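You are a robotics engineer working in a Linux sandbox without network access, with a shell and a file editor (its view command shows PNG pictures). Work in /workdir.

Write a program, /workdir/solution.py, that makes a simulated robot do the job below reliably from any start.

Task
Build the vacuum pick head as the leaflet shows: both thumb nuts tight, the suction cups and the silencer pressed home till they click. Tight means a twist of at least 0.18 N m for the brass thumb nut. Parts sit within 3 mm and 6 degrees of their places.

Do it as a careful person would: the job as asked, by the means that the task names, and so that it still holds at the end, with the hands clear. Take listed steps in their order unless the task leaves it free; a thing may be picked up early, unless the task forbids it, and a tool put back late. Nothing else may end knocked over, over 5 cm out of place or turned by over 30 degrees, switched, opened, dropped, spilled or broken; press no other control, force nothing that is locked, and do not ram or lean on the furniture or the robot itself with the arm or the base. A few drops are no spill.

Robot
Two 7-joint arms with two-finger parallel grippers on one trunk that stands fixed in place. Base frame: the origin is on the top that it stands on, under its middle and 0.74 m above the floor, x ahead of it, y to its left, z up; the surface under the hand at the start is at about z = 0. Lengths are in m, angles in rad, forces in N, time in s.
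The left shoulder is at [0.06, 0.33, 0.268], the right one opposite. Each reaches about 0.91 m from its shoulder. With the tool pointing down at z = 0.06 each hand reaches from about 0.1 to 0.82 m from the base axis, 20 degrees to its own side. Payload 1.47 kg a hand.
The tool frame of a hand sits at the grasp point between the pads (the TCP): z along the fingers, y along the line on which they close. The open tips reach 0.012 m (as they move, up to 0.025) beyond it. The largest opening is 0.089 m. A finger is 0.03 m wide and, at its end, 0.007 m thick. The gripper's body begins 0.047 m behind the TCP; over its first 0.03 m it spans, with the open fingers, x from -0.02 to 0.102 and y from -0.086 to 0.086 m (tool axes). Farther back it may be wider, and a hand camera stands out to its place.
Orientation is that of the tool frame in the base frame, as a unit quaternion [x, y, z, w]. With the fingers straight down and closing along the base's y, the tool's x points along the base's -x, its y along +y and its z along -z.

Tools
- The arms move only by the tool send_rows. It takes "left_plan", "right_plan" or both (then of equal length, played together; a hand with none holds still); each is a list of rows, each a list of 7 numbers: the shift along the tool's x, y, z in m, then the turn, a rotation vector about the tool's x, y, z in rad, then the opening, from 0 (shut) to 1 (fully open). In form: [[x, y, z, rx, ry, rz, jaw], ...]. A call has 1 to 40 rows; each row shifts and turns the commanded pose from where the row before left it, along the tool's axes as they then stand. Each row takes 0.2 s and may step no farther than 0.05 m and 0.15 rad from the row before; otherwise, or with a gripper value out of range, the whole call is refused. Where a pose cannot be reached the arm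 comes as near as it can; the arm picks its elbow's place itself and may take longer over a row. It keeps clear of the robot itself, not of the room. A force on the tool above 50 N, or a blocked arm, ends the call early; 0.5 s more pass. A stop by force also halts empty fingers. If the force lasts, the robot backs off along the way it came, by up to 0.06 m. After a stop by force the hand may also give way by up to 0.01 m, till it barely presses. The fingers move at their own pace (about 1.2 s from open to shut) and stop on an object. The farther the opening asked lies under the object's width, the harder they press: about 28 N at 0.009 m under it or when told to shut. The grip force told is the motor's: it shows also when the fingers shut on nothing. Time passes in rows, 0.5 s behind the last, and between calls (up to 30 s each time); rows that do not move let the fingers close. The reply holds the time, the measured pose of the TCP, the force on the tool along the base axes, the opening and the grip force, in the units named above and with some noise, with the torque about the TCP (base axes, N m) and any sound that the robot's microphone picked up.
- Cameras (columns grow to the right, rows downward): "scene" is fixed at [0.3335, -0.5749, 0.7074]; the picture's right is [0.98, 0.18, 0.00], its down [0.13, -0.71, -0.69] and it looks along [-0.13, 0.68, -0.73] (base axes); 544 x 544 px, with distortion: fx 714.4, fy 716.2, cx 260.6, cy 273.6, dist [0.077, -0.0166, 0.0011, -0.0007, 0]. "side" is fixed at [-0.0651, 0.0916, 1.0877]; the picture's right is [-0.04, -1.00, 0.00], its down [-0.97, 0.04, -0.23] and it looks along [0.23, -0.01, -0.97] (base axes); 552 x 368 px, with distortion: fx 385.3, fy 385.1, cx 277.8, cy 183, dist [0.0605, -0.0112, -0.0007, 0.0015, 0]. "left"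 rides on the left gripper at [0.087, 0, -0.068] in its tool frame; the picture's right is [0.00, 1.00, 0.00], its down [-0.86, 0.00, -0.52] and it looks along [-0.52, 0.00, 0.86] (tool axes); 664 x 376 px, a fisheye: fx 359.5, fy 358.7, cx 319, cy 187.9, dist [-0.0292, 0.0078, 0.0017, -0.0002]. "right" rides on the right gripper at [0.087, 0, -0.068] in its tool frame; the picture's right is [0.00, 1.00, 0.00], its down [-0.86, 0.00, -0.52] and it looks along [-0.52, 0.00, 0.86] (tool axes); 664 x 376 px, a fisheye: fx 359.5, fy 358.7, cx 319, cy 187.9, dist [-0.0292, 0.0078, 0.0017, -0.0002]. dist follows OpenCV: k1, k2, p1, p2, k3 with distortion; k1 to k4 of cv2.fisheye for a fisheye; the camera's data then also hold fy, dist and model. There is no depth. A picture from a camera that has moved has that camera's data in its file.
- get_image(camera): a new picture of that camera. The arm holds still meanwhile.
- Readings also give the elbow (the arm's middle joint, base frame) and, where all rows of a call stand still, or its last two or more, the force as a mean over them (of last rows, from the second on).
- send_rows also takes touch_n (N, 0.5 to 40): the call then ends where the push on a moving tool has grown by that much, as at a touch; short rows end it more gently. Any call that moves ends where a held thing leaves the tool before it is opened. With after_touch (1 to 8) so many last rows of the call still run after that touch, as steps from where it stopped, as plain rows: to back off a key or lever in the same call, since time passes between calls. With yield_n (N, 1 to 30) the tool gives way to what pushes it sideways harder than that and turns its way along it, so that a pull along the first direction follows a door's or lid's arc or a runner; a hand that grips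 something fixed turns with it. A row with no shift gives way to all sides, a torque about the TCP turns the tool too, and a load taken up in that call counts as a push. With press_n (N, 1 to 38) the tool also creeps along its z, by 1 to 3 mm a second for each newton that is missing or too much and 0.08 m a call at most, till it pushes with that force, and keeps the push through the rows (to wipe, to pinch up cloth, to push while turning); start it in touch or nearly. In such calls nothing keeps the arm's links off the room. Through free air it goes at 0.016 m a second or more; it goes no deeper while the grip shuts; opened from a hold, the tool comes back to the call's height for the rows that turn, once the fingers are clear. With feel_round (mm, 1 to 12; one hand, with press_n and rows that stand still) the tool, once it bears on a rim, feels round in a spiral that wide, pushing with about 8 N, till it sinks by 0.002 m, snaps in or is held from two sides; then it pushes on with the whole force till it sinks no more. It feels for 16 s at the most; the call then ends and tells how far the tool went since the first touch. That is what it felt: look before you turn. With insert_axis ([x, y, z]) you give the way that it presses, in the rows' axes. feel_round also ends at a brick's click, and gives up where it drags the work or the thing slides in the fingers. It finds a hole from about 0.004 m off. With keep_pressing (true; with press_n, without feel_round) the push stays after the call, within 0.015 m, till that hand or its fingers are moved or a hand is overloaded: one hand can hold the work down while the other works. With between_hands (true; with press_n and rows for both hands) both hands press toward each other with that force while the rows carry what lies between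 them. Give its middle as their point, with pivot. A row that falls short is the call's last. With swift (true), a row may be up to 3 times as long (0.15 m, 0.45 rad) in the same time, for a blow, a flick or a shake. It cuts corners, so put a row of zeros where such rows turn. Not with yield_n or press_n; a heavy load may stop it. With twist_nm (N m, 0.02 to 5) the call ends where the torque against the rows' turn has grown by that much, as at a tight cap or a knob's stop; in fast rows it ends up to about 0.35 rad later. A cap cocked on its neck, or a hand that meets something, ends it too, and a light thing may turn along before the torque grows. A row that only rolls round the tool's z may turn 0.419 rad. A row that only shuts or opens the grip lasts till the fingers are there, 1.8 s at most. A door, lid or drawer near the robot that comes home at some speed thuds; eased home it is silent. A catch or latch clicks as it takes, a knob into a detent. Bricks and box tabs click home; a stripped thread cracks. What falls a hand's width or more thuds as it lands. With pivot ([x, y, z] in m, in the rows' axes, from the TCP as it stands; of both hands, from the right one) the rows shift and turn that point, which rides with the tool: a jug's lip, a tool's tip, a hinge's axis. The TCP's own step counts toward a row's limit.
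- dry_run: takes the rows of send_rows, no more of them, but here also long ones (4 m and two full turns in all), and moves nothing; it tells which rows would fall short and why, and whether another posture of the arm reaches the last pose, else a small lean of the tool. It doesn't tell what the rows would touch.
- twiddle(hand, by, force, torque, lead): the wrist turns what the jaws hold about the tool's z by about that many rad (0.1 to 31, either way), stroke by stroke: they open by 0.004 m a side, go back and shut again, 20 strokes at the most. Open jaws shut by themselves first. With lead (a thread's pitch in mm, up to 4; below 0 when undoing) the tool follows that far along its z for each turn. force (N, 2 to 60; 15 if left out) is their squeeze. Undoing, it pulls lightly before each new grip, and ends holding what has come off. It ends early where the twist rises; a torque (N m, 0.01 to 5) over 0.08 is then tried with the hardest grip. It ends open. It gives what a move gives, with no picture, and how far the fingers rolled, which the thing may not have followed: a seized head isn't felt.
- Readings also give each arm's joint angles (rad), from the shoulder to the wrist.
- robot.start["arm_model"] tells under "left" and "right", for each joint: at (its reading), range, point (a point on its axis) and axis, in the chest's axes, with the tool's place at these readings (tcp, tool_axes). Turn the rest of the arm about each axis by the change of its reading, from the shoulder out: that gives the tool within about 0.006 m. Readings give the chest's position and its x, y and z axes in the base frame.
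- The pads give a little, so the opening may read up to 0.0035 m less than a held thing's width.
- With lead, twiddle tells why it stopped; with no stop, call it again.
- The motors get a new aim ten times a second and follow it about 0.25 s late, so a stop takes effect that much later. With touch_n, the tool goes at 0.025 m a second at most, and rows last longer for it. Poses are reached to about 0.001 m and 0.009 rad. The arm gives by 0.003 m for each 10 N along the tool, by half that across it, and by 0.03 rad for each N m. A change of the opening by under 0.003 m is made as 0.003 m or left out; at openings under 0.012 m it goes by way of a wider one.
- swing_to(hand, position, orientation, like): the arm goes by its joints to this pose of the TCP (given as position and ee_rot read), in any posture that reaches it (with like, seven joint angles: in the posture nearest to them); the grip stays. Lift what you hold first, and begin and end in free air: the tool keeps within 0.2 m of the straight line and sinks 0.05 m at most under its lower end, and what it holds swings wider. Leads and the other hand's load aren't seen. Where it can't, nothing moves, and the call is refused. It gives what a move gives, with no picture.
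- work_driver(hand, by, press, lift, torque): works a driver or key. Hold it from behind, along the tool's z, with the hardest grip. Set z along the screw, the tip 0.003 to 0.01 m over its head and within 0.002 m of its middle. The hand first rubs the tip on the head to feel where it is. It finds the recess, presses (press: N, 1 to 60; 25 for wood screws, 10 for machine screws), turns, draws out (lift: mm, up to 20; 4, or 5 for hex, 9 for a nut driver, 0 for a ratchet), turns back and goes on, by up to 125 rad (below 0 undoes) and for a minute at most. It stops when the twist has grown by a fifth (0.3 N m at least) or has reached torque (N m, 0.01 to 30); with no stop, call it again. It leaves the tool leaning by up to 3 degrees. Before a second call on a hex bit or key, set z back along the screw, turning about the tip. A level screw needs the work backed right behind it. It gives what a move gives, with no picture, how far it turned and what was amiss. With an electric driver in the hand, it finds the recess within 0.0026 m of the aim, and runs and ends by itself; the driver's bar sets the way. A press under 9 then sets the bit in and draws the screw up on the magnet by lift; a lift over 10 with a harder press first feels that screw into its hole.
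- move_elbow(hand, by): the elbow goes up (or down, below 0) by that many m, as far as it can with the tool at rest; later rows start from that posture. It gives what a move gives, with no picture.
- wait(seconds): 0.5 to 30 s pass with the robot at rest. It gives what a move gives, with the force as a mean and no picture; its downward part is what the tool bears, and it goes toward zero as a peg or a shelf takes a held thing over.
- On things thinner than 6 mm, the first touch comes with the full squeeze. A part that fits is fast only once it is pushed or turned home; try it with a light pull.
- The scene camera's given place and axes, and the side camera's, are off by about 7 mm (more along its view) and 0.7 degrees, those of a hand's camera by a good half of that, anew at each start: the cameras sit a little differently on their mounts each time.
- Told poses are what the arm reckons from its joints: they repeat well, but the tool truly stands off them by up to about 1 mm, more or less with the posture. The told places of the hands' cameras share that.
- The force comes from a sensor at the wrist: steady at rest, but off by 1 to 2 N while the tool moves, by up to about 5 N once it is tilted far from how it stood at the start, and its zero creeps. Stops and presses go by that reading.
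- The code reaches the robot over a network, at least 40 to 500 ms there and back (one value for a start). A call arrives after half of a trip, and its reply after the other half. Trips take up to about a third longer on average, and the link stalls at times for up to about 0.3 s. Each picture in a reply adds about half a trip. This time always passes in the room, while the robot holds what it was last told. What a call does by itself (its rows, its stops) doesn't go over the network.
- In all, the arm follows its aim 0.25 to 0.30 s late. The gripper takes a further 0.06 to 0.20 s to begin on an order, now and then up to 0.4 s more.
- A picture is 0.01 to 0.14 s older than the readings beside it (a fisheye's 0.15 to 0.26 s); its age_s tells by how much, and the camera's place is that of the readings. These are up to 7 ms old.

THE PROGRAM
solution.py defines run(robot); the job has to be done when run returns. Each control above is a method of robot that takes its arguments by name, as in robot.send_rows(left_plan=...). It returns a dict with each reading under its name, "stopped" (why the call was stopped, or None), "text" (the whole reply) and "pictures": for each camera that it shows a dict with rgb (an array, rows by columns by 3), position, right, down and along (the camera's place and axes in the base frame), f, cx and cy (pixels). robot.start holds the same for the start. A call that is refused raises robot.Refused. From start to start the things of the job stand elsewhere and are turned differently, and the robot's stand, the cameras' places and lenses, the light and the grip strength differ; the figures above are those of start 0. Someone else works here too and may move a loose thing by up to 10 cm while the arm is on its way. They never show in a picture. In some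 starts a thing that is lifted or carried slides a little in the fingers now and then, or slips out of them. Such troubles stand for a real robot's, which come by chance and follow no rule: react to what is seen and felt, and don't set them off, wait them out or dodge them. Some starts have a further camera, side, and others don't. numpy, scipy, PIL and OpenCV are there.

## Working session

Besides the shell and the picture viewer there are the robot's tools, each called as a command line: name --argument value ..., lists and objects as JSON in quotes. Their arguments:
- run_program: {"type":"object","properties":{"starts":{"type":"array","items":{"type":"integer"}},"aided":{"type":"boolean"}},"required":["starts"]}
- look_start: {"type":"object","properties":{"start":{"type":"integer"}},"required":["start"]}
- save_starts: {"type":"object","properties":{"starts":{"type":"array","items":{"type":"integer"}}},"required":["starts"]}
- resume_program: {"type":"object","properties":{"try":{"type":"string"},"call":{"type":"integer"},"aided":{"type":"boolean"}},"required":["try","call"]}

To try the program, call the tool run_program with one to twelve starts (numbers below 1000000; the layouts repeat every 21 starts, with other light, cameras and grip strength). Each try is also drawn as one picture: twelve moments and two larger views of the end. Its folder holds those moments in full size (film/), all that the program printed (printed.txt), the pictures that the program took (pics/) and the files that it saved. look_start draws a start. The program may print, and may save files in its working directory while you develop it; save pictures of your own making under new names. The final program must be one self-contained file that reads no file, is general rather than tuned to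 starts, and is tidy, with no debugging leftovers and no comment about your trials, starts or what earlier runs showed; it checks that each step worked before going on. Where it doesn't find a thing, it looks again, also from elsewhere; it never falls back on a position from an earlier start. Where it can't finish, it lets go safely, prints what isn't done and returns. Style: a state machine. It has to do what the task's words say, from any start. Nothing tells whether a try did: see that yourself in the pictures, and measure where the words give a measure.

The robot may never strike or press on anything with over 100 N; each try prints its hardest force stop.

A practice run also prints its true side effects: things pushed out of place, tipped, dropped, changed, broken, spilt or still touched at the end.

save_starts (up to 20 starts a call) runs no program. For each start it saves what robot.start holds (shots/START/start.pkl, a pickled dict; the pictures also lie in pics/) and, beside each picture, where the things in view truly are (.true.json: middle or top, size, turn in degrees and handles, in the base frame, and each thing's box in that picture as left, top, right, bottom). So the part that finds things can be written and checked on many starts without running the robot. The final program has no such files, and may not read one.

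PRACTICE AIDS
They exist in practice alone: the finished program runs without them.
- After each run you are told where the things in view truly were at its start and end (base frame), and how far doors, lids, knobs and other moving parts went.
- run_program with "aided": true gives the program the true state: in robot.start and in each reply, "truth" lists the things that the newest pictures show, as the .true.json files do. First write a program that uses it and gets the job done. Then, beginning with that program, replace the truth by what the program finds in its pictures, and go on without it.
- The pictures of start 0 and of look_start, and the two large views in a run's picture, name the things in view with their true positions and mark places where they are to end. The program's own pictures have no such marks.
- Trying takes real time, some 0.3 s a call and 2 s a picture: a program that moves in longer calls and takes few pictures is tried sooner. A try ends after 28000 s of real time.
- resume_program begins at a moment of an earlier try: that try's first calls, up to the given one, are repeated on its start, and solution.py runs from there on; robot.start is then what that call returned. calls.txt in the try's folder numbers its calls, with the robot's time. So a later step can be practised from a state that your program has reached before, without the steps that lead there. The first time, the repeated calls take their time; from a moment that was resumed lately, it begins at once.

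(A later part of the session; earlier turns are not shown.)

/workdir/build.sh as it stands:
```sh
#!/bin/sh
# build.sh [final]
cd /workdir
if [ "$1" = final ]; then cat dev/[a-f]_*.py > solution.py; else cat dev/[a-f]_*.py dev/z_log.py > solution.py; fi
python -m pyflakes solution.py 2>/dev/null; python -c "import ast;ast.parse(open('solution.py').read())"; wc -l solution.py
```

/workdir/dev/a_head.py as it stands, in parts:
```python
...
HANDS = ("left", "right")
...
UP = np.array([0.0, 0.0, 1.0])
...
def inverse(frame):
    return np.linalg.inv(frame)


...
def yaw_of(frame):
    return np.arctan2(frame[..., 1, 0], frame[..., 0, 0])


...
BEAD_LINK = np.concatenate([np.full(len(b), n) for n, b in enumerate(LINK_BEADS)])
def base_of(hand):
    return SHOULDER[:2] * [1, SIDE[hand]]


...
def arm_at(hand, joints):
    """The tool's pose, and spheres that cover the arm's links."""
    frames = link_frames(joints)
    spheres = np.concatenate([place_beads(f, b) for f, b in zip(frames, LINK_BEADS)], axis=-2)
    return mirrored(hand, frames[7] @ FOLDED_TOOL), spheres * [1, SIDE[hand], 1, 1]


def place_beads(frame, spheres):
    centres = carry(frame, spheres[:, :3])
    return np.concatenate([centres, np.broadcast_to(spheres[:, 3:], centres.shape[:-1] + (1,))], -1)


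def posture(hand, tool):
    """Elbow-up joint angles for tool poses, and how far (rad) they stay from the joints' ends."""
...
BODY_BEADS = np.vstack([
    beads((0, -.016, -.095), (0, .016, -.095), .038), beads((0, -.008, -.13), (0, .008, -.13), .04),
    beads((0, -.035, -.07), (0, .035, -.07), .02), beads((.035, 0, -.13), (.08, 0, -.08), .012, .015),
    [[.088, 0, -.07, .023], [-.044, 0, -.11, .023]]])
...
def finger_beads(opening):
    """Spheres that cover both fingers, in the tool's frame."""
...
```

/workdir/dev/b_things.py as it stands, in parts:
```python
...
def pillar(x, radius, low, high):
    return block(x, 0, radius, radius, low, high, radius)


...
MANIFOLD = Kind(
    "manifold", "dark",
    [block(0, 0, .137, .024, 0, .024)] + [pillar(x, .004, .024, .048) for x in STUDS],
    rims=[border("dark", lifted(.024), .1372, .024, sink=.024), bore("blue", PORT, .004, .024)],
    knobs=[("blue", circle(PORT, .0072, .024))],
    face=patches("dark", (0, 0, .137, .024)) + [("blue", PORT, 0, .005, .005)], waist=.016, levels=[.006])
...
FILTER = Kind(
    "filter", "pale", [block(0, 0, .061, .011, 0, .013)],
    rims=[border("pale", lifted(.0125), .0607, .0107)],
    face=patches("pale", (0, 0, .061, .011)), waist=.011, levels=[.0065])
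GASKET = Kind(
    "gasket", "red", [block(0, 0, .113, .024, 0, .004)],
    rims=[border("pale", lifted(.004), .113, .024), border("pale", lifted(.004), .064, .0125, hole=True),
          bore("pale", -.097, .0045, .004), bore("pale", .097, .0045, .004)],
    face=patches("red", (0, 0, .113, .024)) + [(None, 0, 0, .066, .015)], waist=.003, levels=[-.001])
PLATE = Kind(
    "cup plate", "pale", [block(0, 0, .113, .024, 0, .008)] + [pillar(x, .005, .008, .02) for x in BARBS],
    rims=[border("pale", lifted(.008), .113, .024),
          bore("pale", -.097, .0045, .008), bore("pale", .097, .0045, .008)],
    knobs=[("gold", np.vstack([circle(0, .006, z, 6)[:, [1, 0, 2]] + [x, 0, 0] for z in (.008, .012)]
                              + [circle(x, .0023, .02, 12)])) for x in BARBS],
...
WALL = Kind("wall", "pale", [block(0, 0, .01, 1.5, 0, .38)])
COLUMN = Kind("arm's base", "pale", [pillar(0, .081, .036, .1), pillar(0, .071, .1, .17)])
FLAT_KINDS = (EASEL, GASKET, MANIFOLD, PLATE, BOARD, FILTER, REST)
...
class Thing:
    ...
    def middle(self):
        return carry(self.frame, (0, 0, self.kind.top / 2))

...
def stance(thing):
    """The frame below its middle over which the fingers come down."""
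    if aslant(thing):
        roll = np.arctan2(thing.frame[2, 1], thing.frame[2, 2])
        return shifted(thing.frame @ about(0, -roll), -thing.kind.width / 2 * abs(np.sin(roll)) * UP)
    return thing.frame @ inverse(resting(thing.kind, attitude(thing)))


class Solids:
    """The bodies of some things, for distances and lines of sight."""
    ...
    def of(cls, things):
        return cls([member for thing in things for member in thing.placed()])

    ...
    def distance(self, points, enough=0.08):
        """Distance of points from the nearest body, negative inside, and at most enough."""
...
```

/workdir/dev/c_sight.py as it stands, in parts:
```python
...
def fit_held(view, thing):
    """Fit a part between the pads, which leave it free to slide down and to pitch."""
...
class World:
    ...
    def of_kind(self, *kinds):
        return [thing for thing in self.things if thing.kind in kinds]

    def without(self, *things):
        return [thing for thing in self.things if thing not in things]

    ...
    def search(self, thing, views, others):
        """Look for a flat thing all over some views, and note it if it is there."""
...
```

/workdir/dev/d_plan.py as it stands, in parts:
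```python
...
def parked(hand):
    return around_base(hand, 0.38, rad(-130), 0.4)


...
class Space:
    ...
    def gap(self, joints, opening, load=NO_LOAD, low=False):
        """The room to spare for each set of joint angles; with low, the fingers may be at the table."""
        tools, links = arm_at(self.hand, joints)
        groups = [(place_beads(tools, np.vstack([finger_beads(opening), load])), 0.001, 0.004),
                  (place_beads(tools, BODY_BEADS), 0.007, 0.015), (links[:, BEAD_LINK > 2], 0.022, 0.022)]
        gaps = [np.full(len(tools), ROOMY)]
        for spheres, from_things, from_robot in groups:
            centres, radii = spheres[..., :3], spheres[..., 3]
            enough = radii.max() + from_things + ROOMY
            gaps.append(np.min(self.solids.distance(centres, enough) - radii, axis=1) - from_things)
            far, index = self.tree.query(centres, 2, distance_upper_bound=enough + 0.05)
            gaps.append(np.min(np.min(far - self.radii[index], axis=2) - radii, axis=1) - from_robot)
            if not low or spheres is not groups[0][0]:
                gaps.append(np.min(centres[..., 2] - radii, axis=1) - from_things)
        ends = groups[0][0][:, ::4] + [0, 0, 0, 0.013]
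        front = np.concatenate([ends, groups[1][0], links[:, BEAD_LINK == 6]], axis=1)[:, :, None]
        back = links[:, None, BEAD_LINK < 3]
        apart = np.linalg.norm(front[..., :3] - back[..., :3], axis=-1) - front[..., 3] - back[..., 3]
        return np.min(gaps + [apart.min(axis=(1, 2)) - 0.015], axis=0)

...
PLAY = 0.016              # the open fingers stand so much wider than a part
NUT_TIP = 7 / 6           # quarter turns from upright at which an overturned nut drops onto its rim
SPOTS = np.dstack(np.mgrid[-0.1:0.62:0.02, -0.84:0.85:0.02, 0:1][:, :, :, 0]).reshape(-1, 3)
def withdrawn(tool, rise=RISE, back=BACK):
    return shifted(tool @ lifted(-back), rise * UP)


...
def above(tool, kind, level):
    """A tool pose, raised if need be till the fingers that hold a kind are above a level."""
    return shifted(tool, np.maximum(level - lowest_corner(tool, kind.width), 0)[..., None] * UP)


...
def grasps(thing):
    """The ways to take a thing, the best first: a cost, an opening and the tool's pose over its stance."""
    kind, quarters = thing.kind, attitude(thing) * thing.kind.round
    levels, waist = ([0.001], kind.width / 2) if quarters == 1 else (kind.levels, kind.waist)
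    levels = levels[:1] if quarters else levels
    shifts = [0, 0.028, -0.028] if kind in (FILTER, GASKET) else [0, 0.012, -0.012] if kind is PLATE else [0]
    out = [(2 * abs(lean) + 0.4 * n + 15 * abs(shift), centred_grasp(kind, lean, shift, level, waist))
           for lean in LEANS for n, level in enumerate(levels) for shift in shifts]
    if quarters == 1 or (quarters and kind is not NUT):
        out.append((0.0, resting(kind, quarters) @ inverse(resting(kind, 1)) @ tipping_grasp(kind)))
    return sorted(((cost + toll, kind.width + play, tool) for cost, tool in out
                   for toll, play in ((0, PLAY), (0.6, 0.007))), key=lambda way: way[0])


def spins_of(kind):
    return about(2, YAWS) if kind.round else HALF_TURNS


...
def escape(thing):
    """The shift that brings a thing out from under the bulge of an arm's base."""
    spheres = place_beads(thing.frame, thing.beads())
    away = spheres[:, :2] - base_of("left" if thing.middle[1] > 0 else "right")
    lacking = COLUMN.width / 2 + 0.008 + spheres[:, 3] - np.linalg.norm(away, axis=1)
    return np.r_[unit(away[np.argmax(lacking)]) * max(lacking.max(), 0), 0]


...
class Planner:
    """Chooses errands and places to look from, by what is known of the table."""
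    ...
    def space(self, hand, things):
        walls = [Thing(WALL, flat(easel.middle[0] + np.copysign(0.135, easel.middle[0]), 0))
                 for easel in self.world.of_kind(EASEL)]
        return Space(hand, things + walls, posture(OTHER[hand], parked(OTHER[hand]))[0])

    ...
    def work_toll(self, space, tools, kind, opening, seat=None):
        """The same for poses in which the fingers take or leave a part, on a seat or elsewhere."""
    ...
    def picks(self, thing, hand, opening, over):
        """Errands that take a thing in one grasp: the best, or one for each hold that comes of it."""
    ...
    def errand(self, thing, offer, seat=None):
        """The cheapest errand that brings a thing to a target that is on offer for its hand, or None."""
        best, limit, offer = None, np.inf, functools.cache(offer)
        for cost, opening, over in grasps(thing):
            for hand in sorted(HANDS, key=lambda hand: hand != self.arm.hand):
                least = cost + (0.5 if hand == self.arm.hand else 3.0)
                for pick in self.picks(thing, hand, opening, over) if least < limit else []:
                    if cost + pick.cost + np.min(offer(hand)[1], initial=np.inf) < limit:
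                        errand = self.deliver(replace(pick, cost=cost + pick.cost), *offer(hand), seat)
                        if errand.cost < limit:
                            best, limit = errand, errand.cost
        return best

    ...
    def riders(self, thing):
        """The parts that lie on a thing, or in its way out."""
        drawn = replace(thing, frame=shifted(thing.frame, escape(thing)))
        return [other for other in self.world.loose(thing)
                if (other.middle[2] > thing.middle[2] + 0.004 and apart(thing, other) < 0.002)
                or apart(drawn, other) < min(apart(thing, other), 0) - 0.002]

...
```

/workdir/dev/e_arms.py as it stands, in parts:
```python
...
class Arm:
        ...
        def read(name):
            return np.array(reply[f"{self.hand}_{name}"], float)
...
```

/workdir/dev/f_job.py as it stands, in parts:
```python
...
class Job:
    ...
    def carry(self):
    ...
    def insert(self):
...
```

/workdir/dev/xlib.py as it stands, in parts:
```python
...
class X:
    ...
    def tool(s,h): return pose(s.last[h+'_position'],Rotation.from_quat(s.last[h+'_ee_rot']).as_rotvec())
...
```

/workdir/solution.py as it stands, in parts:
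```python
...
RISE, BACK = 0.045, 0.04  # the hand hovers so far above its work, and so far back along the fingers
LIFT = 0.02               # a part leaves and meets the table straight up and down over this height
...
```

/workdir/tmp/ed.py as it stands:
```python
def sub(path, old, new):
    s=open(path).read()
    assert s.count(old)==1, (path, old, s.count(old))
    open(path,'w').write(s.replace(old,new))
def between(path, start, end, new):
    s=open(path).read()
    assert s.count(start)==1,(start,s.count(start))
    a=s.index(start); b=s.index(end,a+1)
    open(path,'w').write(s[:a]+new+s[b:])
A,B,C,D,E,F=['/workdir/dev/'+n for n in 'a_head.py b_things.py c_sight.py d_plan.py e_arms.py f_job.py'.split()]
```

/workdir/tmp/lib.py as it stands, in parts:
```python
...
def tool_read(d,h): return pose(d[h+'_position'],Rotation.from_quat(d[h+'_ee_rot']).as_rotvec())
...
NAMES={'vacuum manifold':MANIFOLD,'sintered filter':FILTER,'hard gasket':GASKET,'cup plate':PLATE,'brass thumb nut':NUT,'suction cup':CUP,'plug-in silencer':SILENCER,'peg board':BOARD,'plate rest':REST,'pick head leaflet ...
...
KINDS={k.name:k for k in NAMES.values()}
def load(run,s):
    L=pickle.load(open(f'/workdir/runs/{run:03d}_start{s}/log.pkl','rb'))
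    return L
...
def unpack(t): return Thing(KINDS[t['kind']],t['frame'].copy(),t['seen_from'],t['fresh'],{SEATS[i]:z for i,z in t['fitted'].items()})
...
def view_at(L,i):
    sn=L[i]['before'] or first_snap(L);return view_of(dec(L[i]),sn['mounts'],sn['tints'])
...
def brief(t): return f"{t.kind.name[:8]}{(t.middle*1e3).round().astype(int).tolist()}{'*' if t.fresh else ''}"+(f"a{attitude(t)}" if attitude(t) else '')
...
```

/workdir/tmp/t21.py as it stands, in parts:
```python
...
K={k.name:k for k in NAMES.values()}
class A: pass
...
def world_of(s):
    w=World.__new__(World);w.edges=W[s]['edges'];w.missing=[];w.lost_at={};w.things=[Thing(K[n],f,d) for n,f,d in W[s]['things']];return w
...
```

```bash
cd /workdir/tmp && cat > t43.py <<'EOF'
# refit held parts with the present code; errors against truth (along, down) in mm
from lib import *
for a in sys.argv[2:]:
    L=load(int(sys.argv[1]),a);o=[]
    for i,l in enumerate(L):
        sn=l['before']
        if not(sn and sn['held'] and l['truth'] and l.get('after') and l['after']['held']): continue
        k=KINDS[sn['held']['kind']];T=tool_read(l['read'],l['cam'])
        c=[t for t in l['truth'] if NAMES.get(t['name']) is k]
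        if not c: continue
        hx=np.cross(T[:3,1],UP)
        def err(h):
            F=T@h;t=min(c,key=lambda t:np.linalg.norm(F[:3,3]-t['centre']));m=carry(F,(0,0,{MANIFOLD:.024,PLATE:.01}.get(k,k.top/2)))
            e=(t['centre']-m)*1e3;return np.array([e@hx,e[2]]).round(1).tolist(),round(t['tilt']-np.degrees(np.arccos(F[2,2])))
        th=unpack(sn['held']);th.frame=T@sn['hold'];t0=time.time();f=fit_held(view_at(L,i),th)
        b,tb=err(sn['hold']);g,tg=err(inverse(T)@f.frame);old,_=err(l['after']['hold'])
        if max(np.abs(b).max(),np.abs(g).max())>1.8 or abs(tb)>2 or abs(tg)>2 or f.quality<.5:
            o.append(f"{i}{k.name[:3]}{b}{tb or ''}>{g}{tg or ''}q{f.quality:.1f}".replace(' ',''))
    print(a,*o)
EOF
export OMP_NUM_THREADS=1; (python t43.py 12 0 16 8 1 2 > /tmp/o1 2>&1 &  python t43.py 12 3 4 5 12 13 > /tmp/o2 2>&1; wait); cat /tmp/o1 /tmp/o2 | cut -c1-900
```

```text
0
16 35man[-1.6,-4.5]2>[-0.7,1.0]q0.9 36man[-1.7,-3.9]2>[-0.7,0.7]q0.9
8 9man[-2.4,-1.2]17>[-3.5,1.3]4q0.6
1
2 9man[-2.4,-1.3]15>[-3.3,3.7]7q0.6 19fil[-11.8,-20.9]46>[-15.4,-21.0]38q0.1 47suc[-0.7,0.2]>[-0.9,-0.3]q0.2
3 9man[-3.1,-2.2]21>[-5.2,1.5]6q0.6 16gas[0.8,-2.8]>[0.0,0.3]-1q0.8 40suc[3.1,3.8]11>[2.8,2.2]11q0.2 41suc[3.7,4.9]8>[3.7,5.0]8q0.0 42suc[3.2,4.4]8>[3.0,7.7]8q0.1 43suc[3.3,3.9]8>[3.3,4.3]8q0.1 44suc[4.3,9.1]44>[4.4,13.6]44q0.1 45suc[5.2,10.3]52>[5.2,14.3]52q0.1 46suc[4.7,10.2]52>[4.7,10.4]52q0.0 47suc[4.9,10.1]52>[4.9,14.3]52q0.1 48suc[5.2,10.3]52>[5.1,13.8]52q0.1
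4 9man[-3.4,-1.0]15>[-4.2,0.1]2q0.2 10man[-0.2,-0.6]4>[-0.5,0.0]-1q0.0 19fil[-1.0,-2.5]>[-1.4,-0.1]-3q0.8 31thu[-2.3,-0.5]>[-2.1,-0.6]-1q0.8 34thu[-2.6,-0.8]>[-2.2,-0.6]-1q0.9
5 19gas[0.2,-2.4]1>[-0.2,-2.2]-2q0.6 53suc[-0.9,0.1]>[-1.2,0.3]q0.4
12 20cup[-0.0,-4.5]>[-1.1,1.5]q0.9 29suc[0.0,2.6]>[-0.4,0.5]-1q1.0 41suc[-0.5,-0.4]-3>[-0.5,0.1]-3q0.4
13 12fil[-0.4,-3.8]7>[1.4,-0.3]q1.0
```

```bash
cd /workdir && export OMP_NUM_THREADS=1; ./build.sh; (python tmp/t21.py tmp/m.png 0 1 2 3 4 5 6 7 8 9 10 > /tmp/o1 2>&1 & python tmp/t21.py tmp/m2.png 11 12 13 14 15 16 17 18 19 20 > /tmp/o2 2>&1; wait); cat /tmp/o1 /tmp/o2 | cut -c1-260
```

```text
2120 solution.py
0 14s n=16 sw=40 Lman*@30 Lfil@-15 Lgas@-15 Lpla* Lpla Lnut Lnut*@-30:5 Lnut Lcup@-15 Lcup@-30 Lcup Lcup@-15 Rcup*@45:11 Rcup*@60 Rcup Rsil@-15
1 25s n=3 sw=4 Rcup*@-30 Rsil*@-15 TROUBLE there is no way to bring the manifold to a place fit for the work
2 10s n=12 sw=46 Rman*@-15 Rfil@-15 Lgas@-15 Lpla@-11 Lnut Rnut Rcup Rcup@-15 Rcup Rcup Rcup@15 Rsil
3 11s n=12 sw=46 Lman*@30 Rfil:5 Lgas@-15 Lpla@-15 Lnut Lnut Lcup Lcup@-15 Lcup@-15 Lcup@-15 Lcup Lsil@-30
4 13s n=14 sw=42 Rman*@-15 Rfil*@-30 Rfil Lgas@-15 Lpla@-11 Lnut Lnut*@-15 Lnut Lcup Lcup Lcup Lcup@15 Lcup Lsil@15
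5 15s n=13 sw=32 Rman* Rcup*@-30 Rfil@-15 Rgas Rpla Rnut Rnut*@-30 Rnut Rcup Rcup@-30 Lcup Lcup TROUBLE there is no way to bring a suction cup to its seat
6 10s n=12 sw=44 Rman*@-15 Rfil@30 Rgas Rpla@10 Rnut Rnut Rcup Rcup Rcup Rcup Rcup Rsil
7 16s n=2 sw=2 Rcup*@-15 TROUBLE there is no way to bring the manifold to a place fit for the work
8 12s n=13 sw=34 Rman*@-15 Lfil@-15:5 Lgas Lpla Lnut Lnut*@-15 Lnut Lcup Lcup Lcup@-15 Lcup Lcup Lsil
9 15s n=14 sw=40 Rman*@-15 Rcup* Rfil Lgas Lpla Lnut Lnut*@-15 Lnut Lcup Lcup Lcup Lcup@15 Lcup@-15 Lsil@-15
10 8s n=12 sw=29 Lman* Lfil@15 Rgas Rpla Rnut Rnut Rcup Rcup@-15 Rcup Rcup Rcup@15 Rsil@-15
11 7s n=12 sw=38 Lman*@30 Rfil:6 Lgas Lpla Lnut NO thumb nut Lcup Lcup Lcup Lcup@-15 Lcup@-15 Lsil
12 11s n=12 sw=35 Lman*@30 Lfil Lgas Lpla Lnut Rnut Rcup@15 Rcup@30 Lcup Lcup Lcup@15 Lsil
13 14s n=14 sw=52 Lman* Rfil@-15:5 Rgas Rpla*@-4 Rpla Rnut Rnut Rcup@-30 Rcup@-30 Rcup Rcup@-15 Lcup*@60n:8 Lcup Rsil
14 14s n=13 sw=44 Rman*@-15 Rfil Rgas Rpla@-15 Rnut Rnut*@-15 Rnut Rcup Rcup Rcup Rcup@-15 Rcup@-15 Rsil
15 5s n=3 sw=4 Rfil*@-30 Rfil TROUBLE there is no way to bring a gasket to its seat
16 7s n=1 sw=0 TROUBLE there is no way to bring the manifold to a place fit for the work
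17 12s n=13 sw=44 Rman*@-15 Rfil Lgas@-15 Lpla* Lpla Lnut Lnut Lcup@-15 Lcup Lcup Lcup Lcup@15 Lsil@15
18 12s n=13 sw=45 Rman*@-15 Rfil Lgas@-15 Lpla Lnut Lnut*@-30 Lnut Lcup Lcup Lcup@-15 Lcup@-15 Lcup@-15 Lsil@-15
19 16s n=14 sw=40 Lman*@-15 Lfil Lgas Lpla Lnut*@-15 Lnut Lnut*@-15 Lnut Lcup@-30 Lcup Lcup Lcup Lcup Lsil@-15
20 14s n=14 sw=40 Lman*@30 Lcup* Lfil@-15 Lgas Lpla Lnut Lnut*@-15 Lnut Lcup Lcup Lcup Lcup Lcup Lsil@-15
```

```bash
cd /workdir && export OMP_NUM_THREADS=1; cat > tmp/t44.py <<'EOF'
# why can a thing not be picked
import sys
src=open('tmp/t21.py').read().split("if __name__")[0];exec(src)
for a in sys.argv[1:]:
    s,k=a.split(':');s=int(s)+21;w=world_of(s);p=Planner(w,None);ar=A();ar.hand='left';ar.joints=posture('left',parked('left'))[0];ar.tool=parked('left');p.arm=ar
    for t in w.of_kind(K[k]):
        r=[np.linalg.norm(t.middle[:2]-base_of(h)) for h in HANDS]
        if min(r)>.3 and t.kind.round: continue
        print(a,t.middle.round(3),'yaw',np.degrees(yaw_of(t.frame)).round(),'r',np.round(r,3),'escape',escape(t).round(3),'riders',[brief(x) for x in p.riders(t)])
        for cost,op,over in grasps(t):
            for h in HANDS:
                sp=p.space(h,w.without(t));tools=above(stance(t)@spins_of(t.kind)@over,t.kind,.0006);c=p.work_toll(sp,tools,t.kind,op)
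                pk=p.picks(t,h,op,over)
                if np.isfinite(c).any(): print('  ',h,f'{cost:.1f} op {op:.3f} lean {np.degrees(np.arcsin(-over[0,2])):.0f} toll {c.min():.1f}',[round(e.cost,1) for e in pk])
EOF
python tmp/t44.py 1:manifold 7:manifold 16:manifold "5:suction cup" 15:gasket 2>&1 | cut -c1-200 | head -70; python tmp/t21.py tmp/m.png 1 7 16 5 15 >/dev/null
```

```text
1:manifold [ 0.159 -0.265  0.012] yaw -89.0 r [0.603 0.119] escape [0.012 0.001 0.   ] riders []
7:manifold [ 0.16  -0.266  0.012] yaw -90.0 r [0.605 0.119] escape [0.012 0.001 0.   ] riders []
16:manifold [ 0.16  -0.266  0.012] yaw -90.0 r [0.604 0.119] escape [0.013 0.001 0.   ] riders []
5:suction cup [0.197 0.584 0.013] yaw 0.0 r [0.289 0.925] escape [0. 0. 0.] riders []
   left 0.0 op 0.031 lean -0 toll 0.5 [np.float64(0.5)]
   left 0.4 op 0.031 lean -0 toll 0.5 [np.float64(0.5)]
   left 0.5 op 0.031 lean -15 toll 0.6 [np.float64(0.6)]
   left 0.5 op 0.031 lean 15 toll 0.6 [np.float64(0.6)]
   left 0.6 op 0.022 lean -0 toll 0.5 [np.float64(0.5)]
   left 0.8 op 0.031 lean -0 toll 0.5 [np.float64(0.5)]
   left 0.9 op 0.031 lean -15 toll 0.6 [np.float64(0.6)]
   left 0.9 op 0.031 lean 15 toll 0.5 [np.float64(0.5)]
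   left 1.0 op 0.022 lean -0 toll 0.5 [np.float64(0.5)]
   left 1.0 op 0.031 lean -30 toll 0.7 [np.float64(0.8)]
   left 1.0 op 0.031 lean 30 toll 0.7 [np.float64(0.7)]
   left 1.1 op 0.022 lean -15 toll 0.6 [np.float64(0.6)]
   left 1.1 op 0.022 lean 15 toll 0.6 [np.float64(0.6)]
   left 1.3 op 0.031 lean -15 toll 0.6 [np.float64(0.6)]
   left 1.3 op 0.031 lean 15 toll 0.4 [np.float64(0.4)]
   left 1.4 op 0.022 lean -0 toll 0.5 [np.float64(0.5)]
   left 1.4 op 0.031 lean -30 toll 0.8 [np.float64(0.8)]
   left 1.4 op 0.031 lean 30 toll 0.6 [np.float64(0.6)]
   left 1.5 op 0.022 lean -15 toll 0.6 [np.float64(0.6)]
   left 1.5 op 0.022 lean 15 toll 0.5 [np.float64(0.5)]
   left 1.6 op 0.031 lean -45 toll 0.8 [np.float64(0.9)]
   left 1.6 op 0.022 lean -30 toll 0.7 [np.float64(0.8)]
   left 1.6 op 0.022 lean 30 toll 0.7 [np.float64(0.7)]
   left 1.8 op 0.031 lean -30 toll 0.7 [np.float64(0.7)]
   left 1.8 op 0.031 lean 30 toll 0.5 [np.float64(0.5)]
   left 1.9 op 0.022 lean -15 toll 0.6 [np.float64(0.6)]
   left 1.9 op 0.022 lean 15 toll 0.4 [np.float64(0.4)]
   left 2.0 op 0.031 lean -45 toll 0.8 [np.float64(0.9)]
   left 2.0 op 0.022 lean -30 toll 0.8 [np.float64(0.8)]
   left 2.0 op 0.022 lean 30 toll 0.6 [np.float64(0.6)]
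   left 2.1 op 0.031 lean -60 toll 1.7 [np.float64(1.7)]
   left 2.2 op 0.022 lean -45 toll 0.8 [np.float64(0.8)]
   left 2.4 op 0.031 lean -45 toll 0.8 [np.float64(0.8)]
   left 2.4 op 0.022 lean -30 toll 0.7 [np.float64(0.7)]
   left 2.4 op 0.022 lean 30 toll 0.5 [np.float64(0.5)]
   left 2.5 op 0.031 lean -60 toll 1.2 [np.float64(1.2)]
   left 2.6 op 0.022 lean -45 toll 0.8 [np.float64(0.8)]
   left 2.7 op 0.022 lean -60 toll 1.1 [np.float64(1.1)]
   left 2.9 op 0.031 lean -60 toll 1.1 [np.float64(1.1)]
   left 3.0 op 0.022 lean -45 toll 0.8 [np.float64(0.8)]
   left 3.1 op 0.022 lean -60 toll 1.0 [np.float64(1.0)]
   left 3.5 op 0.022 lean -60 toll 1.0 [np.float64(1.0)]
5:suction cup [0.025 0.412 0.013] yaw 0.0 r [0.089 0.743] escape [-0.003  0.007  0.   ] riders []
5:suction cup [0.326 0.417 0.013] yaw 0.0 r [0.28  0.793] escape [0. 0. 0.] riders []
   left 0.8 op 0.031 lean -0 toll 0.8 [np.float64(0.8)]
   left 0.9 op 0.031 lean -15 toll 0.9 [np.float64(0.9)]
   left 0.9 op 0.031 lean 15 toll 0.8 [np.float64(0.8)]
   left 1.0 op 0.031 lean -30 toll 2.1 [np.float64(2.1)]
   left 1.0 op 0.031 lean 30 toll 1.5 [np.float64(1.5)]
   left 1.3 op 0.031 lean -15 toll 0.7 [np.float64(0.7)]
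   left 1.3 op 0.031 lean 15 toll 0.7 [np.float64(0.7)]
   left 1.4 op 0.022 lean -0 toll 0.8 [np.float64(0.8)]
   left 1.4 op 0.031 lean -30 toll 1.4 [np.float64(1.4)]
   right 1.4 op 0.031 lean -30 toll 3.0 [np.float64(3.0)]
   left 1.4 op 0.031 lean 30 toll 0.8 [np.float64(0.8)]
   right 1.4 op 0.031 lean 30 toll 3.0 [np.float64(3.0)]
   left 1.5 op 0.022 lean -15 toll 0.9 [np.float64(0.9)]
   left 1.5 op 0.022 lean 15 toll 0.8 [np.float64(0.8)]
   left 1.6 op 0.022 lean -30 toll 1.7 [np.float64(1.7)]
   left 1.6 op 0.022 lean 30 toll 1.5 [np.float64(1.5)]
   left 1.8 op 0.031 lean -30 toll 0.8 [np.float64(0.8)]
   right 1.8 op 0.031 lean -30 toll 1.7 [np.float64(1.7)]
   left 1.8 op 0.031 lean 30 toll 0.7 [np.float64(0.7)]
   right 1.8 op 0.031 lean 30 toll 1.7 [np.float64(1.7)]
   left 1.9 op 0.022 lean -15 toll 0.7 [np.float64(0.7)]
   left 1.9 op 0.022 lean 15 toll 0.7 [np.float64(0.7)]
```

View /workdir/tmp/m.png

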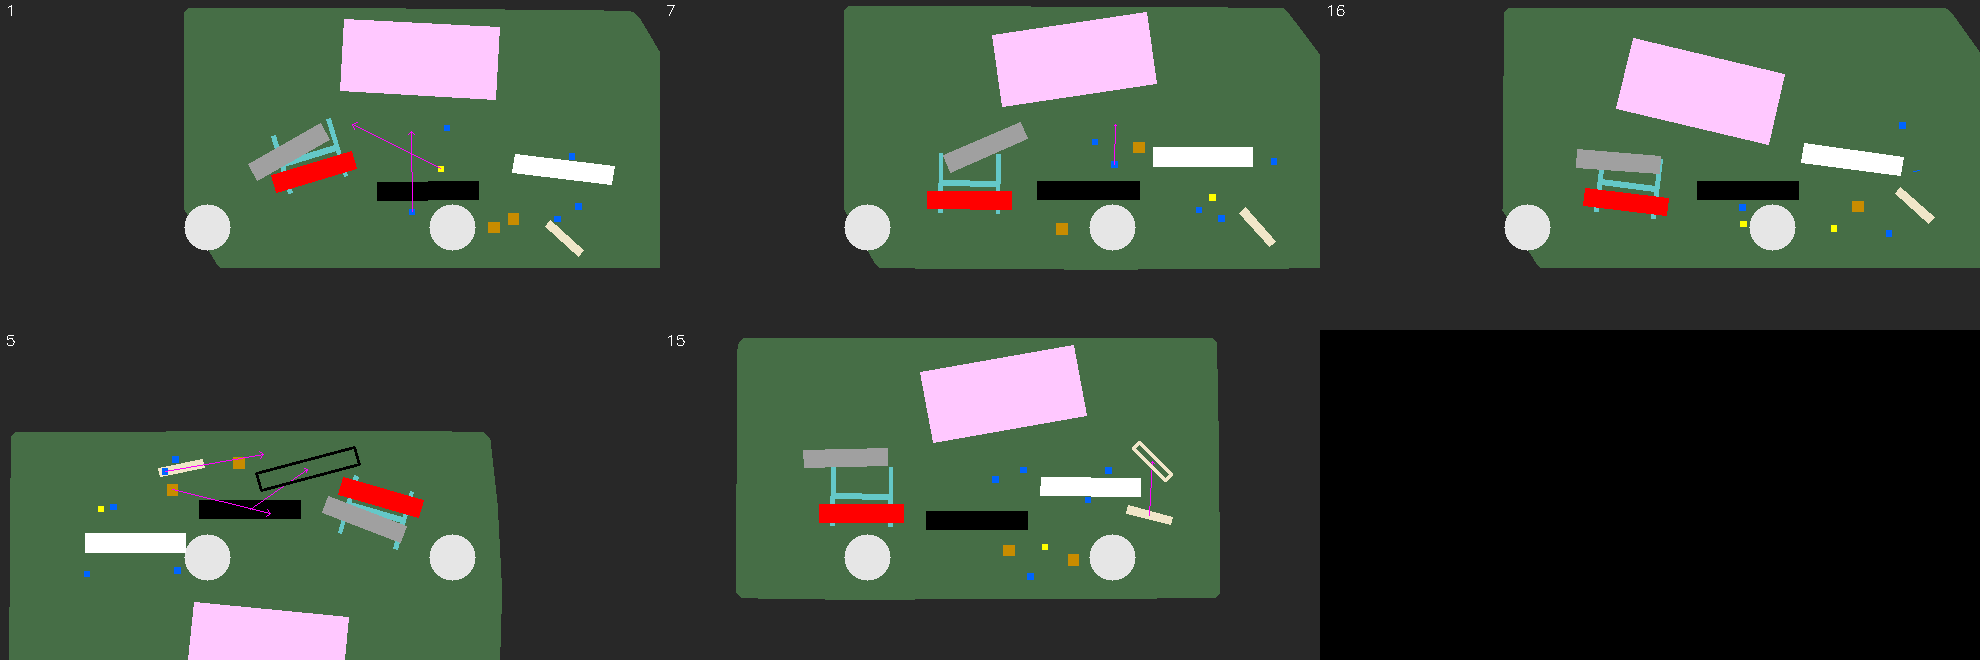

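```bash
cd /workdir/tmp && export OMP_NUM_THREADS=1; cat > t45.py <<'EOF'
# how deep did real picks reach into the COLUMN model
from lib import *
import re
for run,S in((11,(10,0,16,11,8)),(12,(0,16,8,1,2,3,4,5,12,13))):
  for s in S:
    L=load(run,s);lines=open(f'/workdir/runs/{run:03d}_start{s}/trace.txt').read().split('\n');pic=None;sol=Solids.of(COLUMNS)
    for n,x in enumerate(lines):
        m=re.search(r'picture (\d+)',x)
        if m: pic=int(m[1])
        if x.endswith('GRASP') and 'TROUBLE' not in x:
            e=lines[n-1];op=float(re.search(r'open ([\d.]+)',e)[1]);h=e.split()[2]
            t=next((y for y in lines[n:n+5] if 'touch_n' in y),None)
            if not t: continue
            p=[float(v) for v in re.search(r'\[([-\d. ]+)\]',t)[1].split()];T=tool_read(L[pic]['read'],h);T[:3,3]=p
            out=[]
            for nm,b in(('f',finger_beads(op)),('b',BODY_BEADS)):
                sp=place_beads(T,b);g=sol.distance(sp[:,:3])-sp[:,3];i=g.argmin();bs=base_of('left' if p[1]>0 else 'right');d=sp[i,:2]-bs
                if g[i]<.003: out.append(f"{nm}{b[i].round(3).tolist()} gap {g[i]*1e3:.0f} z {sp[i,2]:.3f} bearing {np.degrees(np.arctan2(d[1],d[0])):.0f}")
            if out: print(run,s,' '.join(e.split()[2:5]),re.search(r'lean \S+',e)[0],op,p,re.findall(r'\[[-\d., ]+\]',t)[1],'TOUCH' if 'changed by' in t else '',out)
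EOF
python t45.py | cut -c1-330
```

```text
11 0 right manifold att lean 0 0.064 [0.16, 0.2066, 0.0283] [0.2, 0.1, 0.1]  ['b[0.088, 0.0, -0.07, 0.023] gap 2 z 0.098 bearing -20']
11 11 left silencer att lean 0 0.031 [0.1656, -0.1696, 0.0415] [-0.3, -0.7, 0.3]  ['b[0.088, 0.0, -0.07, 0.023] gap 3 z 0.111 bearing 54']
11 8 right manifold att lean 0 0.064 [0.1592, 0.2065, 0.0276] [-0.2, 0.0, 0.3]  ['b[0.088, 0.0, -0.07, 0.023] gap 1 z 0.098 bearing -20']
12 16 left manifold att lean -15 0.055 [0.1604, -0.26, 0.0374] [-0.8, 0.7, 1.1] TOUCH ['f[0.0, -0.05, -0.046, 0.02] gap -5 z 0.082 bearing 58']
12 16 left manifold att lean -15 0.055 [0.1598, -0.26, 0.0376] [-1.0, 0.7, 0.1] TOUCH ['f[0.0, -0.05, -0.046, 0.02] gap -5 z 0.082 bearing 58']
12 16 left manifold att lean 15 0.055 [0.1603, -0.2606, 0.0315] [-1.2, 0.9, 0.3]  ['f[0.0, 0.05, -0.046, 0.02] gap -5 z 0.076 bearing 58']
12 1 right manifold att lean 30 0.064 [0.1596, -0.2624, 0.0317] [0.1, 0.4, 0.2]  ['f[0.009, 0.038, -0.005, 0.006] gap 1 z 0.040 bearing 45']
12 2 right thumb nut lean 0 0.044 [0.0362, 0.1853, 0.0319] [0.1, -0.3, -0.1]  ['f[0.0, -0.044, -0.044, 0.02] gap 2 z 0.076 bearing -103']
12 3 left suction cup lean 0 0.031 [0.207, -0.2246, 0.0358] [0.1, -0.1, 0.1]  ['b[0.088, 0.0, -0.07, 0.023] gap -8 z 0.106 bearing 27']
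12 4 right manifold att lean 0 0.064 [0.1597, 0.2354, 0.0276] [0.6, -0.1, 0.0]  ['b[0.088, 0.0, -0.07, 0.023] gap -4 z 0.097 bearing -4']
12 5 left suction cup lean -30 0.031 [0.0241, 0.416, 0.0343] [0.1, -0.2, 0.2]  ['f[-0.009, 0.022, -0.0, 0.006] gap -2 z 0.039 bearing 99']
```

```bash
cd /workdir && export OMP_NUM_THREADS=1; python - <<'EOF'
import sys; sys.path.insert(0,'tmp')
from ed import *
sub(B,'[pillar(0, .081, .036, .1), pillar(0, .071, .1, .17)]','[pillar(0, .077, .037, .095), pillar(0, .066, .095, .17)]')
sub(D,'COLUMN.width / 2 + 0.008 +','COLUMN.width / 2 + 0.012 +')
sub(D,'''back = links[:, None, BEAD_LINK < 3]''','''back = links[:, None, np.isin(BEAD_LINK, (1, 2))]''')
sub(D,'''    shifts = [0, 0.028, -0.028] if kind in (FILTER, GASKET) else [0, 0.012, -0.012] if kind is PLATE else [0]
''','''    shifts = [0] + [side * shift for shift in SHIFTS.get(kind, []) for side in (1, -1)]
''')
sub(D,'''NUT_TIP = 7''','''SHIFTS = {FILTER: [0.028], GASKET: [0.028, 0.055, 0.095], PLATE: [0.012]}  # of grasps from the middle
NUT_TIP = 7''')
sub(D,'''        for cost, opening, over in grasps(thing):
            for hand''','''        for cost, opening, over in grasps(thing):
            if seat and abs(over[0, 3]) > 0.045:
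                continue
            for hand''')
EOF
python tmp/t44.py 1:manifold 7:manifold 16:manifold 15:gasket 2>&1 | cut -c1-200 | sed 's/np.float64//g' | head -60;python tmp/t44.py "5:suction cup" | grep -A12 "0.025 0.412" | sed 's/np.float64//g'
```

```text
1:manifold [ 0.159 -0.265  0.012] yaw -89.0 r [0.603 0.119] escape [0.012 0.001 0.   ] riders []
   right 1.0 op 0.064 lean -30 toll 2.9 [(2.9)]
   right 1.0 op 0.064 lean 30 toll 2.9 []
   right 1.6 op 0.055 lean -30 toll 2.2 [(2.2)]
   right 1.6 op 0.055 lean 30 toll 2.2 []
7:manifold [ 0.16  -0.266  0.012] yaw -90.0 r [0.605 0.119] escape [0.012 0.001 0.   ] riders []
   right 1.0 op 0.064 lean -30 toll 3.0 [(3.0)]
   right 1.0 op 0.064 lean 30 toll 3.0 []
   right 1.6 op 0.055 lean -30 toll 2.2 [(2.2)]
   right 1.6 op 0.055 lean 30 toll 2.2 []
16:manifold [ 0.16  -0.266  0.012] yaw -90.0 r [0.604 0.119] escape [0.013 0.001 0.   ] riders []
   right 1.6 op 0.055 lean -30 toll 2.8 [(2.8)]
   right 1.6 op 0.055 lean 30 toll 2.8 []
15:gasket [0.18  0.347 0.015] yaw 90.0 r [0.121 0.688] escape [0. 0. 0.] riders []
   left 1.9 op 0.064 lean -30 toll 0.9 [(0.9)]
   left 1.9 op 0.064 lean 30 toll 0.7 [(0.7)]
   left 1.9 op 0.064 lean -15 toll 1.6 [(1.6)]
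   right 1.9 op 0.064 lean -15 toll 1.7 [(1.7)]
   left 1.9 op 0.064 lean 15 toll 1.4 [(1.4)]
   right 1.9 op 0.064 lean 15 toll 1.7 [(1.7)]
   left 2.1 op 0.055 lean -30 toll 1.8 [(1.8)]
   left 2.1 op 0.055 lean 30 toll 1.6 [(1.6)]
   left 2.4 op 0.064 lean -45 toll 1.7 [(1.7)]
   left 2.5 op 0.055 lean -30 toll 0.9 [(0.9)]
   left 2.5 op 0.064 lean -30 toll 0.9 [(0.9), (1.0)]
   left 2.5 op 0.055 lean 30 toll 0.7 [(0.7)]
   left 2.5 op 0.064 lean 30 toll 0.6 [(0.6)]
   left 2.5 op 0.055 lean -15 toll 1.6 [(1.6)]
   right 2.5 op 0.055 lean -15 toll 1.7 [(1.7)]
   left 2.5 op 0.055 lean 15 toll 1.4 [(1.4)]
   right 2.5 op 0.055 lean 15 toll 1.7 [(1.7)]
   left 3.0 op 0.055 lean -45 toll 1.7 [(1.7)]
   left 3.1 op 0.055 lean -30 toll 0.9 [(0.9), (1.0)]
   left 3.1 op 0.055 lean 30 toll 0.6 [(0.6)]
5:suction cup [0.025 0.412 0.013] yaw 0.0 r [0.089 0.743] escape [-0.003  0.007  0.   ] riders []
5:suction cup [0.326 0.417 0.013] yaw 0.0 r [0.28  0.793] escape [0. 0. 0.] riders []
   left 0.8 op 0.031 lean -0 toll 0.8 [(0.8)]
   left 0.9 op 0.031 lean -15 toll 0.9 [(0.9)]
   left 0.9 op 0.031 lean 15 toll 0.8 [(0.8)]
   left 1.0 op 0.031 lean -30 toll 2.1 [(2.1)]
   left 1.0 op 0.031 lean 30 toll 1.5 [(1.5)]
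   left 1.3 op 0.031 lean -15 toll 0.7 [(0.7)]
   left 1.3 op 0.031 lean 15 toll 0.7 [(0.7)]
   left 1.4 op 0.022 lean -0 toll 0.8 [(0.8)]
   left 1.4 op 0.031 lean -30 toll 1.4 [(1.4)]
   right 1.4 op 0.031 lean -30 toll 3.0 [(3.0)]
   left 1.4 op 0.031 lean 30 toll 0.8 [(0.8)]
```

```bash
cd /workdir && export OMP_NUM_THREADS=1; cat > tmp/t46.py <<'EOF'
import sys
src=open('tmp/t21.py').read().split("if __name__")[0];exec(src)
def breakdown(sp,tool,op,load):
    q,room=posture(sp.hand,tool[None]);tools,links=arm_at(sp.hand,q);o={'room':room[0]}
    G={'f':(place_beads(tools,np.vstack([finger_beads(op),load])),.001,.004),'b':(place_beads(tools,BODY_BEADS),.007,.015),'l':(links[:,BEAD_LINK>2],.022,.022)}
    for n,(s,a,b) in G.items():
        o[n+'col']=(Solids.of(COLUMNS).distance(s[...,:3])-s[...,3]).min()-a
        o[n+'sol']=(sp.solids.distance(s[...,:3])-s[...,3]).min()-a
        far,i=sp.tree.query(s[...,:3],2);o[n+'rob']=(np.min(far-sp.radii[i],axis=2)-s[...,3]).min()-b
    for n,s in(('f',G['f'][0]+[0,0,0,.013]),('b',G['b'][0]),('6',links[:,BEAD_LINK==6])):
        for k in(1,2):
            bk=links[0,BEAD_LINK==k];o[f'{n}own{k}']=(np.linalg.norm(s[0][:,None,:3]-bk[:,:3],axis=-1)-s[0][:,None,3]-bk[:,3]).min()-.015
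    return o
s,k,idx,h=sys.argv[1].split(':');s=int(s)+21;w=world_of(s);p=Planner(w,None)
t=min(w.of_kind(K[k]),key=lambda t:min(np.linalg.norm(t.middle[:2]-base_of(x)) for x in HANDS));sp=p.space(h,w.without(t));R=[]
for cost,op,over in grasps(t):
    for T in above(stance(t)@spins_of(t.kind)@over,t.kind,.0006):
        worst={}
        for rise,back in[(0,0),(0,BACK/2),(0,BACK),(LIFT,0),(RISE,BACK)]:
            for n,v in breakdown(sp,withdrawn(T,rise,back),op,finger_beads(t.kind.width)).items(): worst[n]=min(worst.get(n,1),v)
        if worst.pop('room')>0: R.append((min(worst.values()),cost,op,np.degrees(np.arcsin(T[2,0])).round(),np.degrees(yaw_of(T)).round(),{n:round(v*1e3) for n,v in worst.items() if v<.004}))
for r in sorted(R,key=lambda r:-r[0])[:int(idx)]: print(f'{r[0]*1e3:.1f} cost {r[1]:.1f} op {r[2]:.3f}',*r[3:])
EOF
python tmp/t46.py "5:suction cup:10:left"; python tmp/t46.py "16:manifold:6:right"; python tmp/t46.py "16:manifold:6:left"
```

```text
-7.0 cost 1.0 op 0.031 -30.0 120.0 {'fcol': -7, 'fsol': -7}
-7.0 cost 1.6 op 0.022 -30.0 120.0 {'fcol': -7, 'fsol': -7}
-7.1 cost 1.0 op 0.031 -30.0 105.0 {'fcol': -7, 'fsol': -7}
-7.1 cost 1.6 op 0.022 -30.0 105.0 {'fcol': -7, 'fsol': -7}
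-9.8 cost 1.6 op 0.022 -30.0 90.0 {'fcol': -10, 'fsol': -10}
-9.8 cost 1.6 op 0.022 -30.0 135.0 {'fcol': -10, 'fsol': -10}
-9.9 cost 1.6 op 0.022 -30.0 150.0 {'fcol': -10, 'fsol': -10}
-10.0 cost 1.6 op 0.022 -30.0 75.0 {'fcol': -10, 'fsol': -10}
-10.1 cost 1.0 op 0.031 -30.0 90.0 {'fcol': -10, 'fsol': -10}
-10.1 cost 1.0 op 0.031 -30.0 135.0 {'fcol': -10, 'fsol': -10}
0.4 cost 1.6 op 0.055 30.0 -90.0 {'fcol': 3, 'fsol': 0}
0.4 cost 1.6 op 0.055 -30.0 90.0 {'fcol': 3, 'fsol': 0}
-1.8 cost 1.0 op 0.064 30.0 -90.0 {'fcol': 0, 'fsol': -2}
-1.8 cost 1.0 op 0.064 -30.0 90.0 {'fcol': 0, 'fsol': -2}
-3.1 cost 1.1 op 0.055 15.0 -90.0 {'fcol': -3, 'fsol': -3, 'bcol': 4, 'bsol': 4, 'brob': -2}
-3.1 cost 1.1 op 0.055 -15.0 90.0 {'fcol': -3, 'fsol': -3}
-5.0 cost 0.5 op 0.064 15.0 -90.0 {'fcol': -5, 'fsol': -5, 'bcol': 4, 'bsol': 4, 'brob': -2}
-5.0 cost 0.5 op 0.064 -15.0 90.0 {'fcol': -5, 'fsol': -5}
-40.4 cost 0.0 op 0.064 0.0 -90.0 {'fcol': -19, 'fsol': -19, 'frob': -5, 'bcol': -12, 'bsol': -12, 'brob': -7, 'lcol': -8, 'lsol': -8, 'lrob': -40}
-40.4 cost 0.6 op 0.055 0.0 -90.0 {'fcol': -16, 'fsol': -16, 'frob': -2, 'bcol': -12, 'bsol': -12, 'brob': -7, 'lcol': -8, 'lsol': -8, 'lrob': -40}
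```

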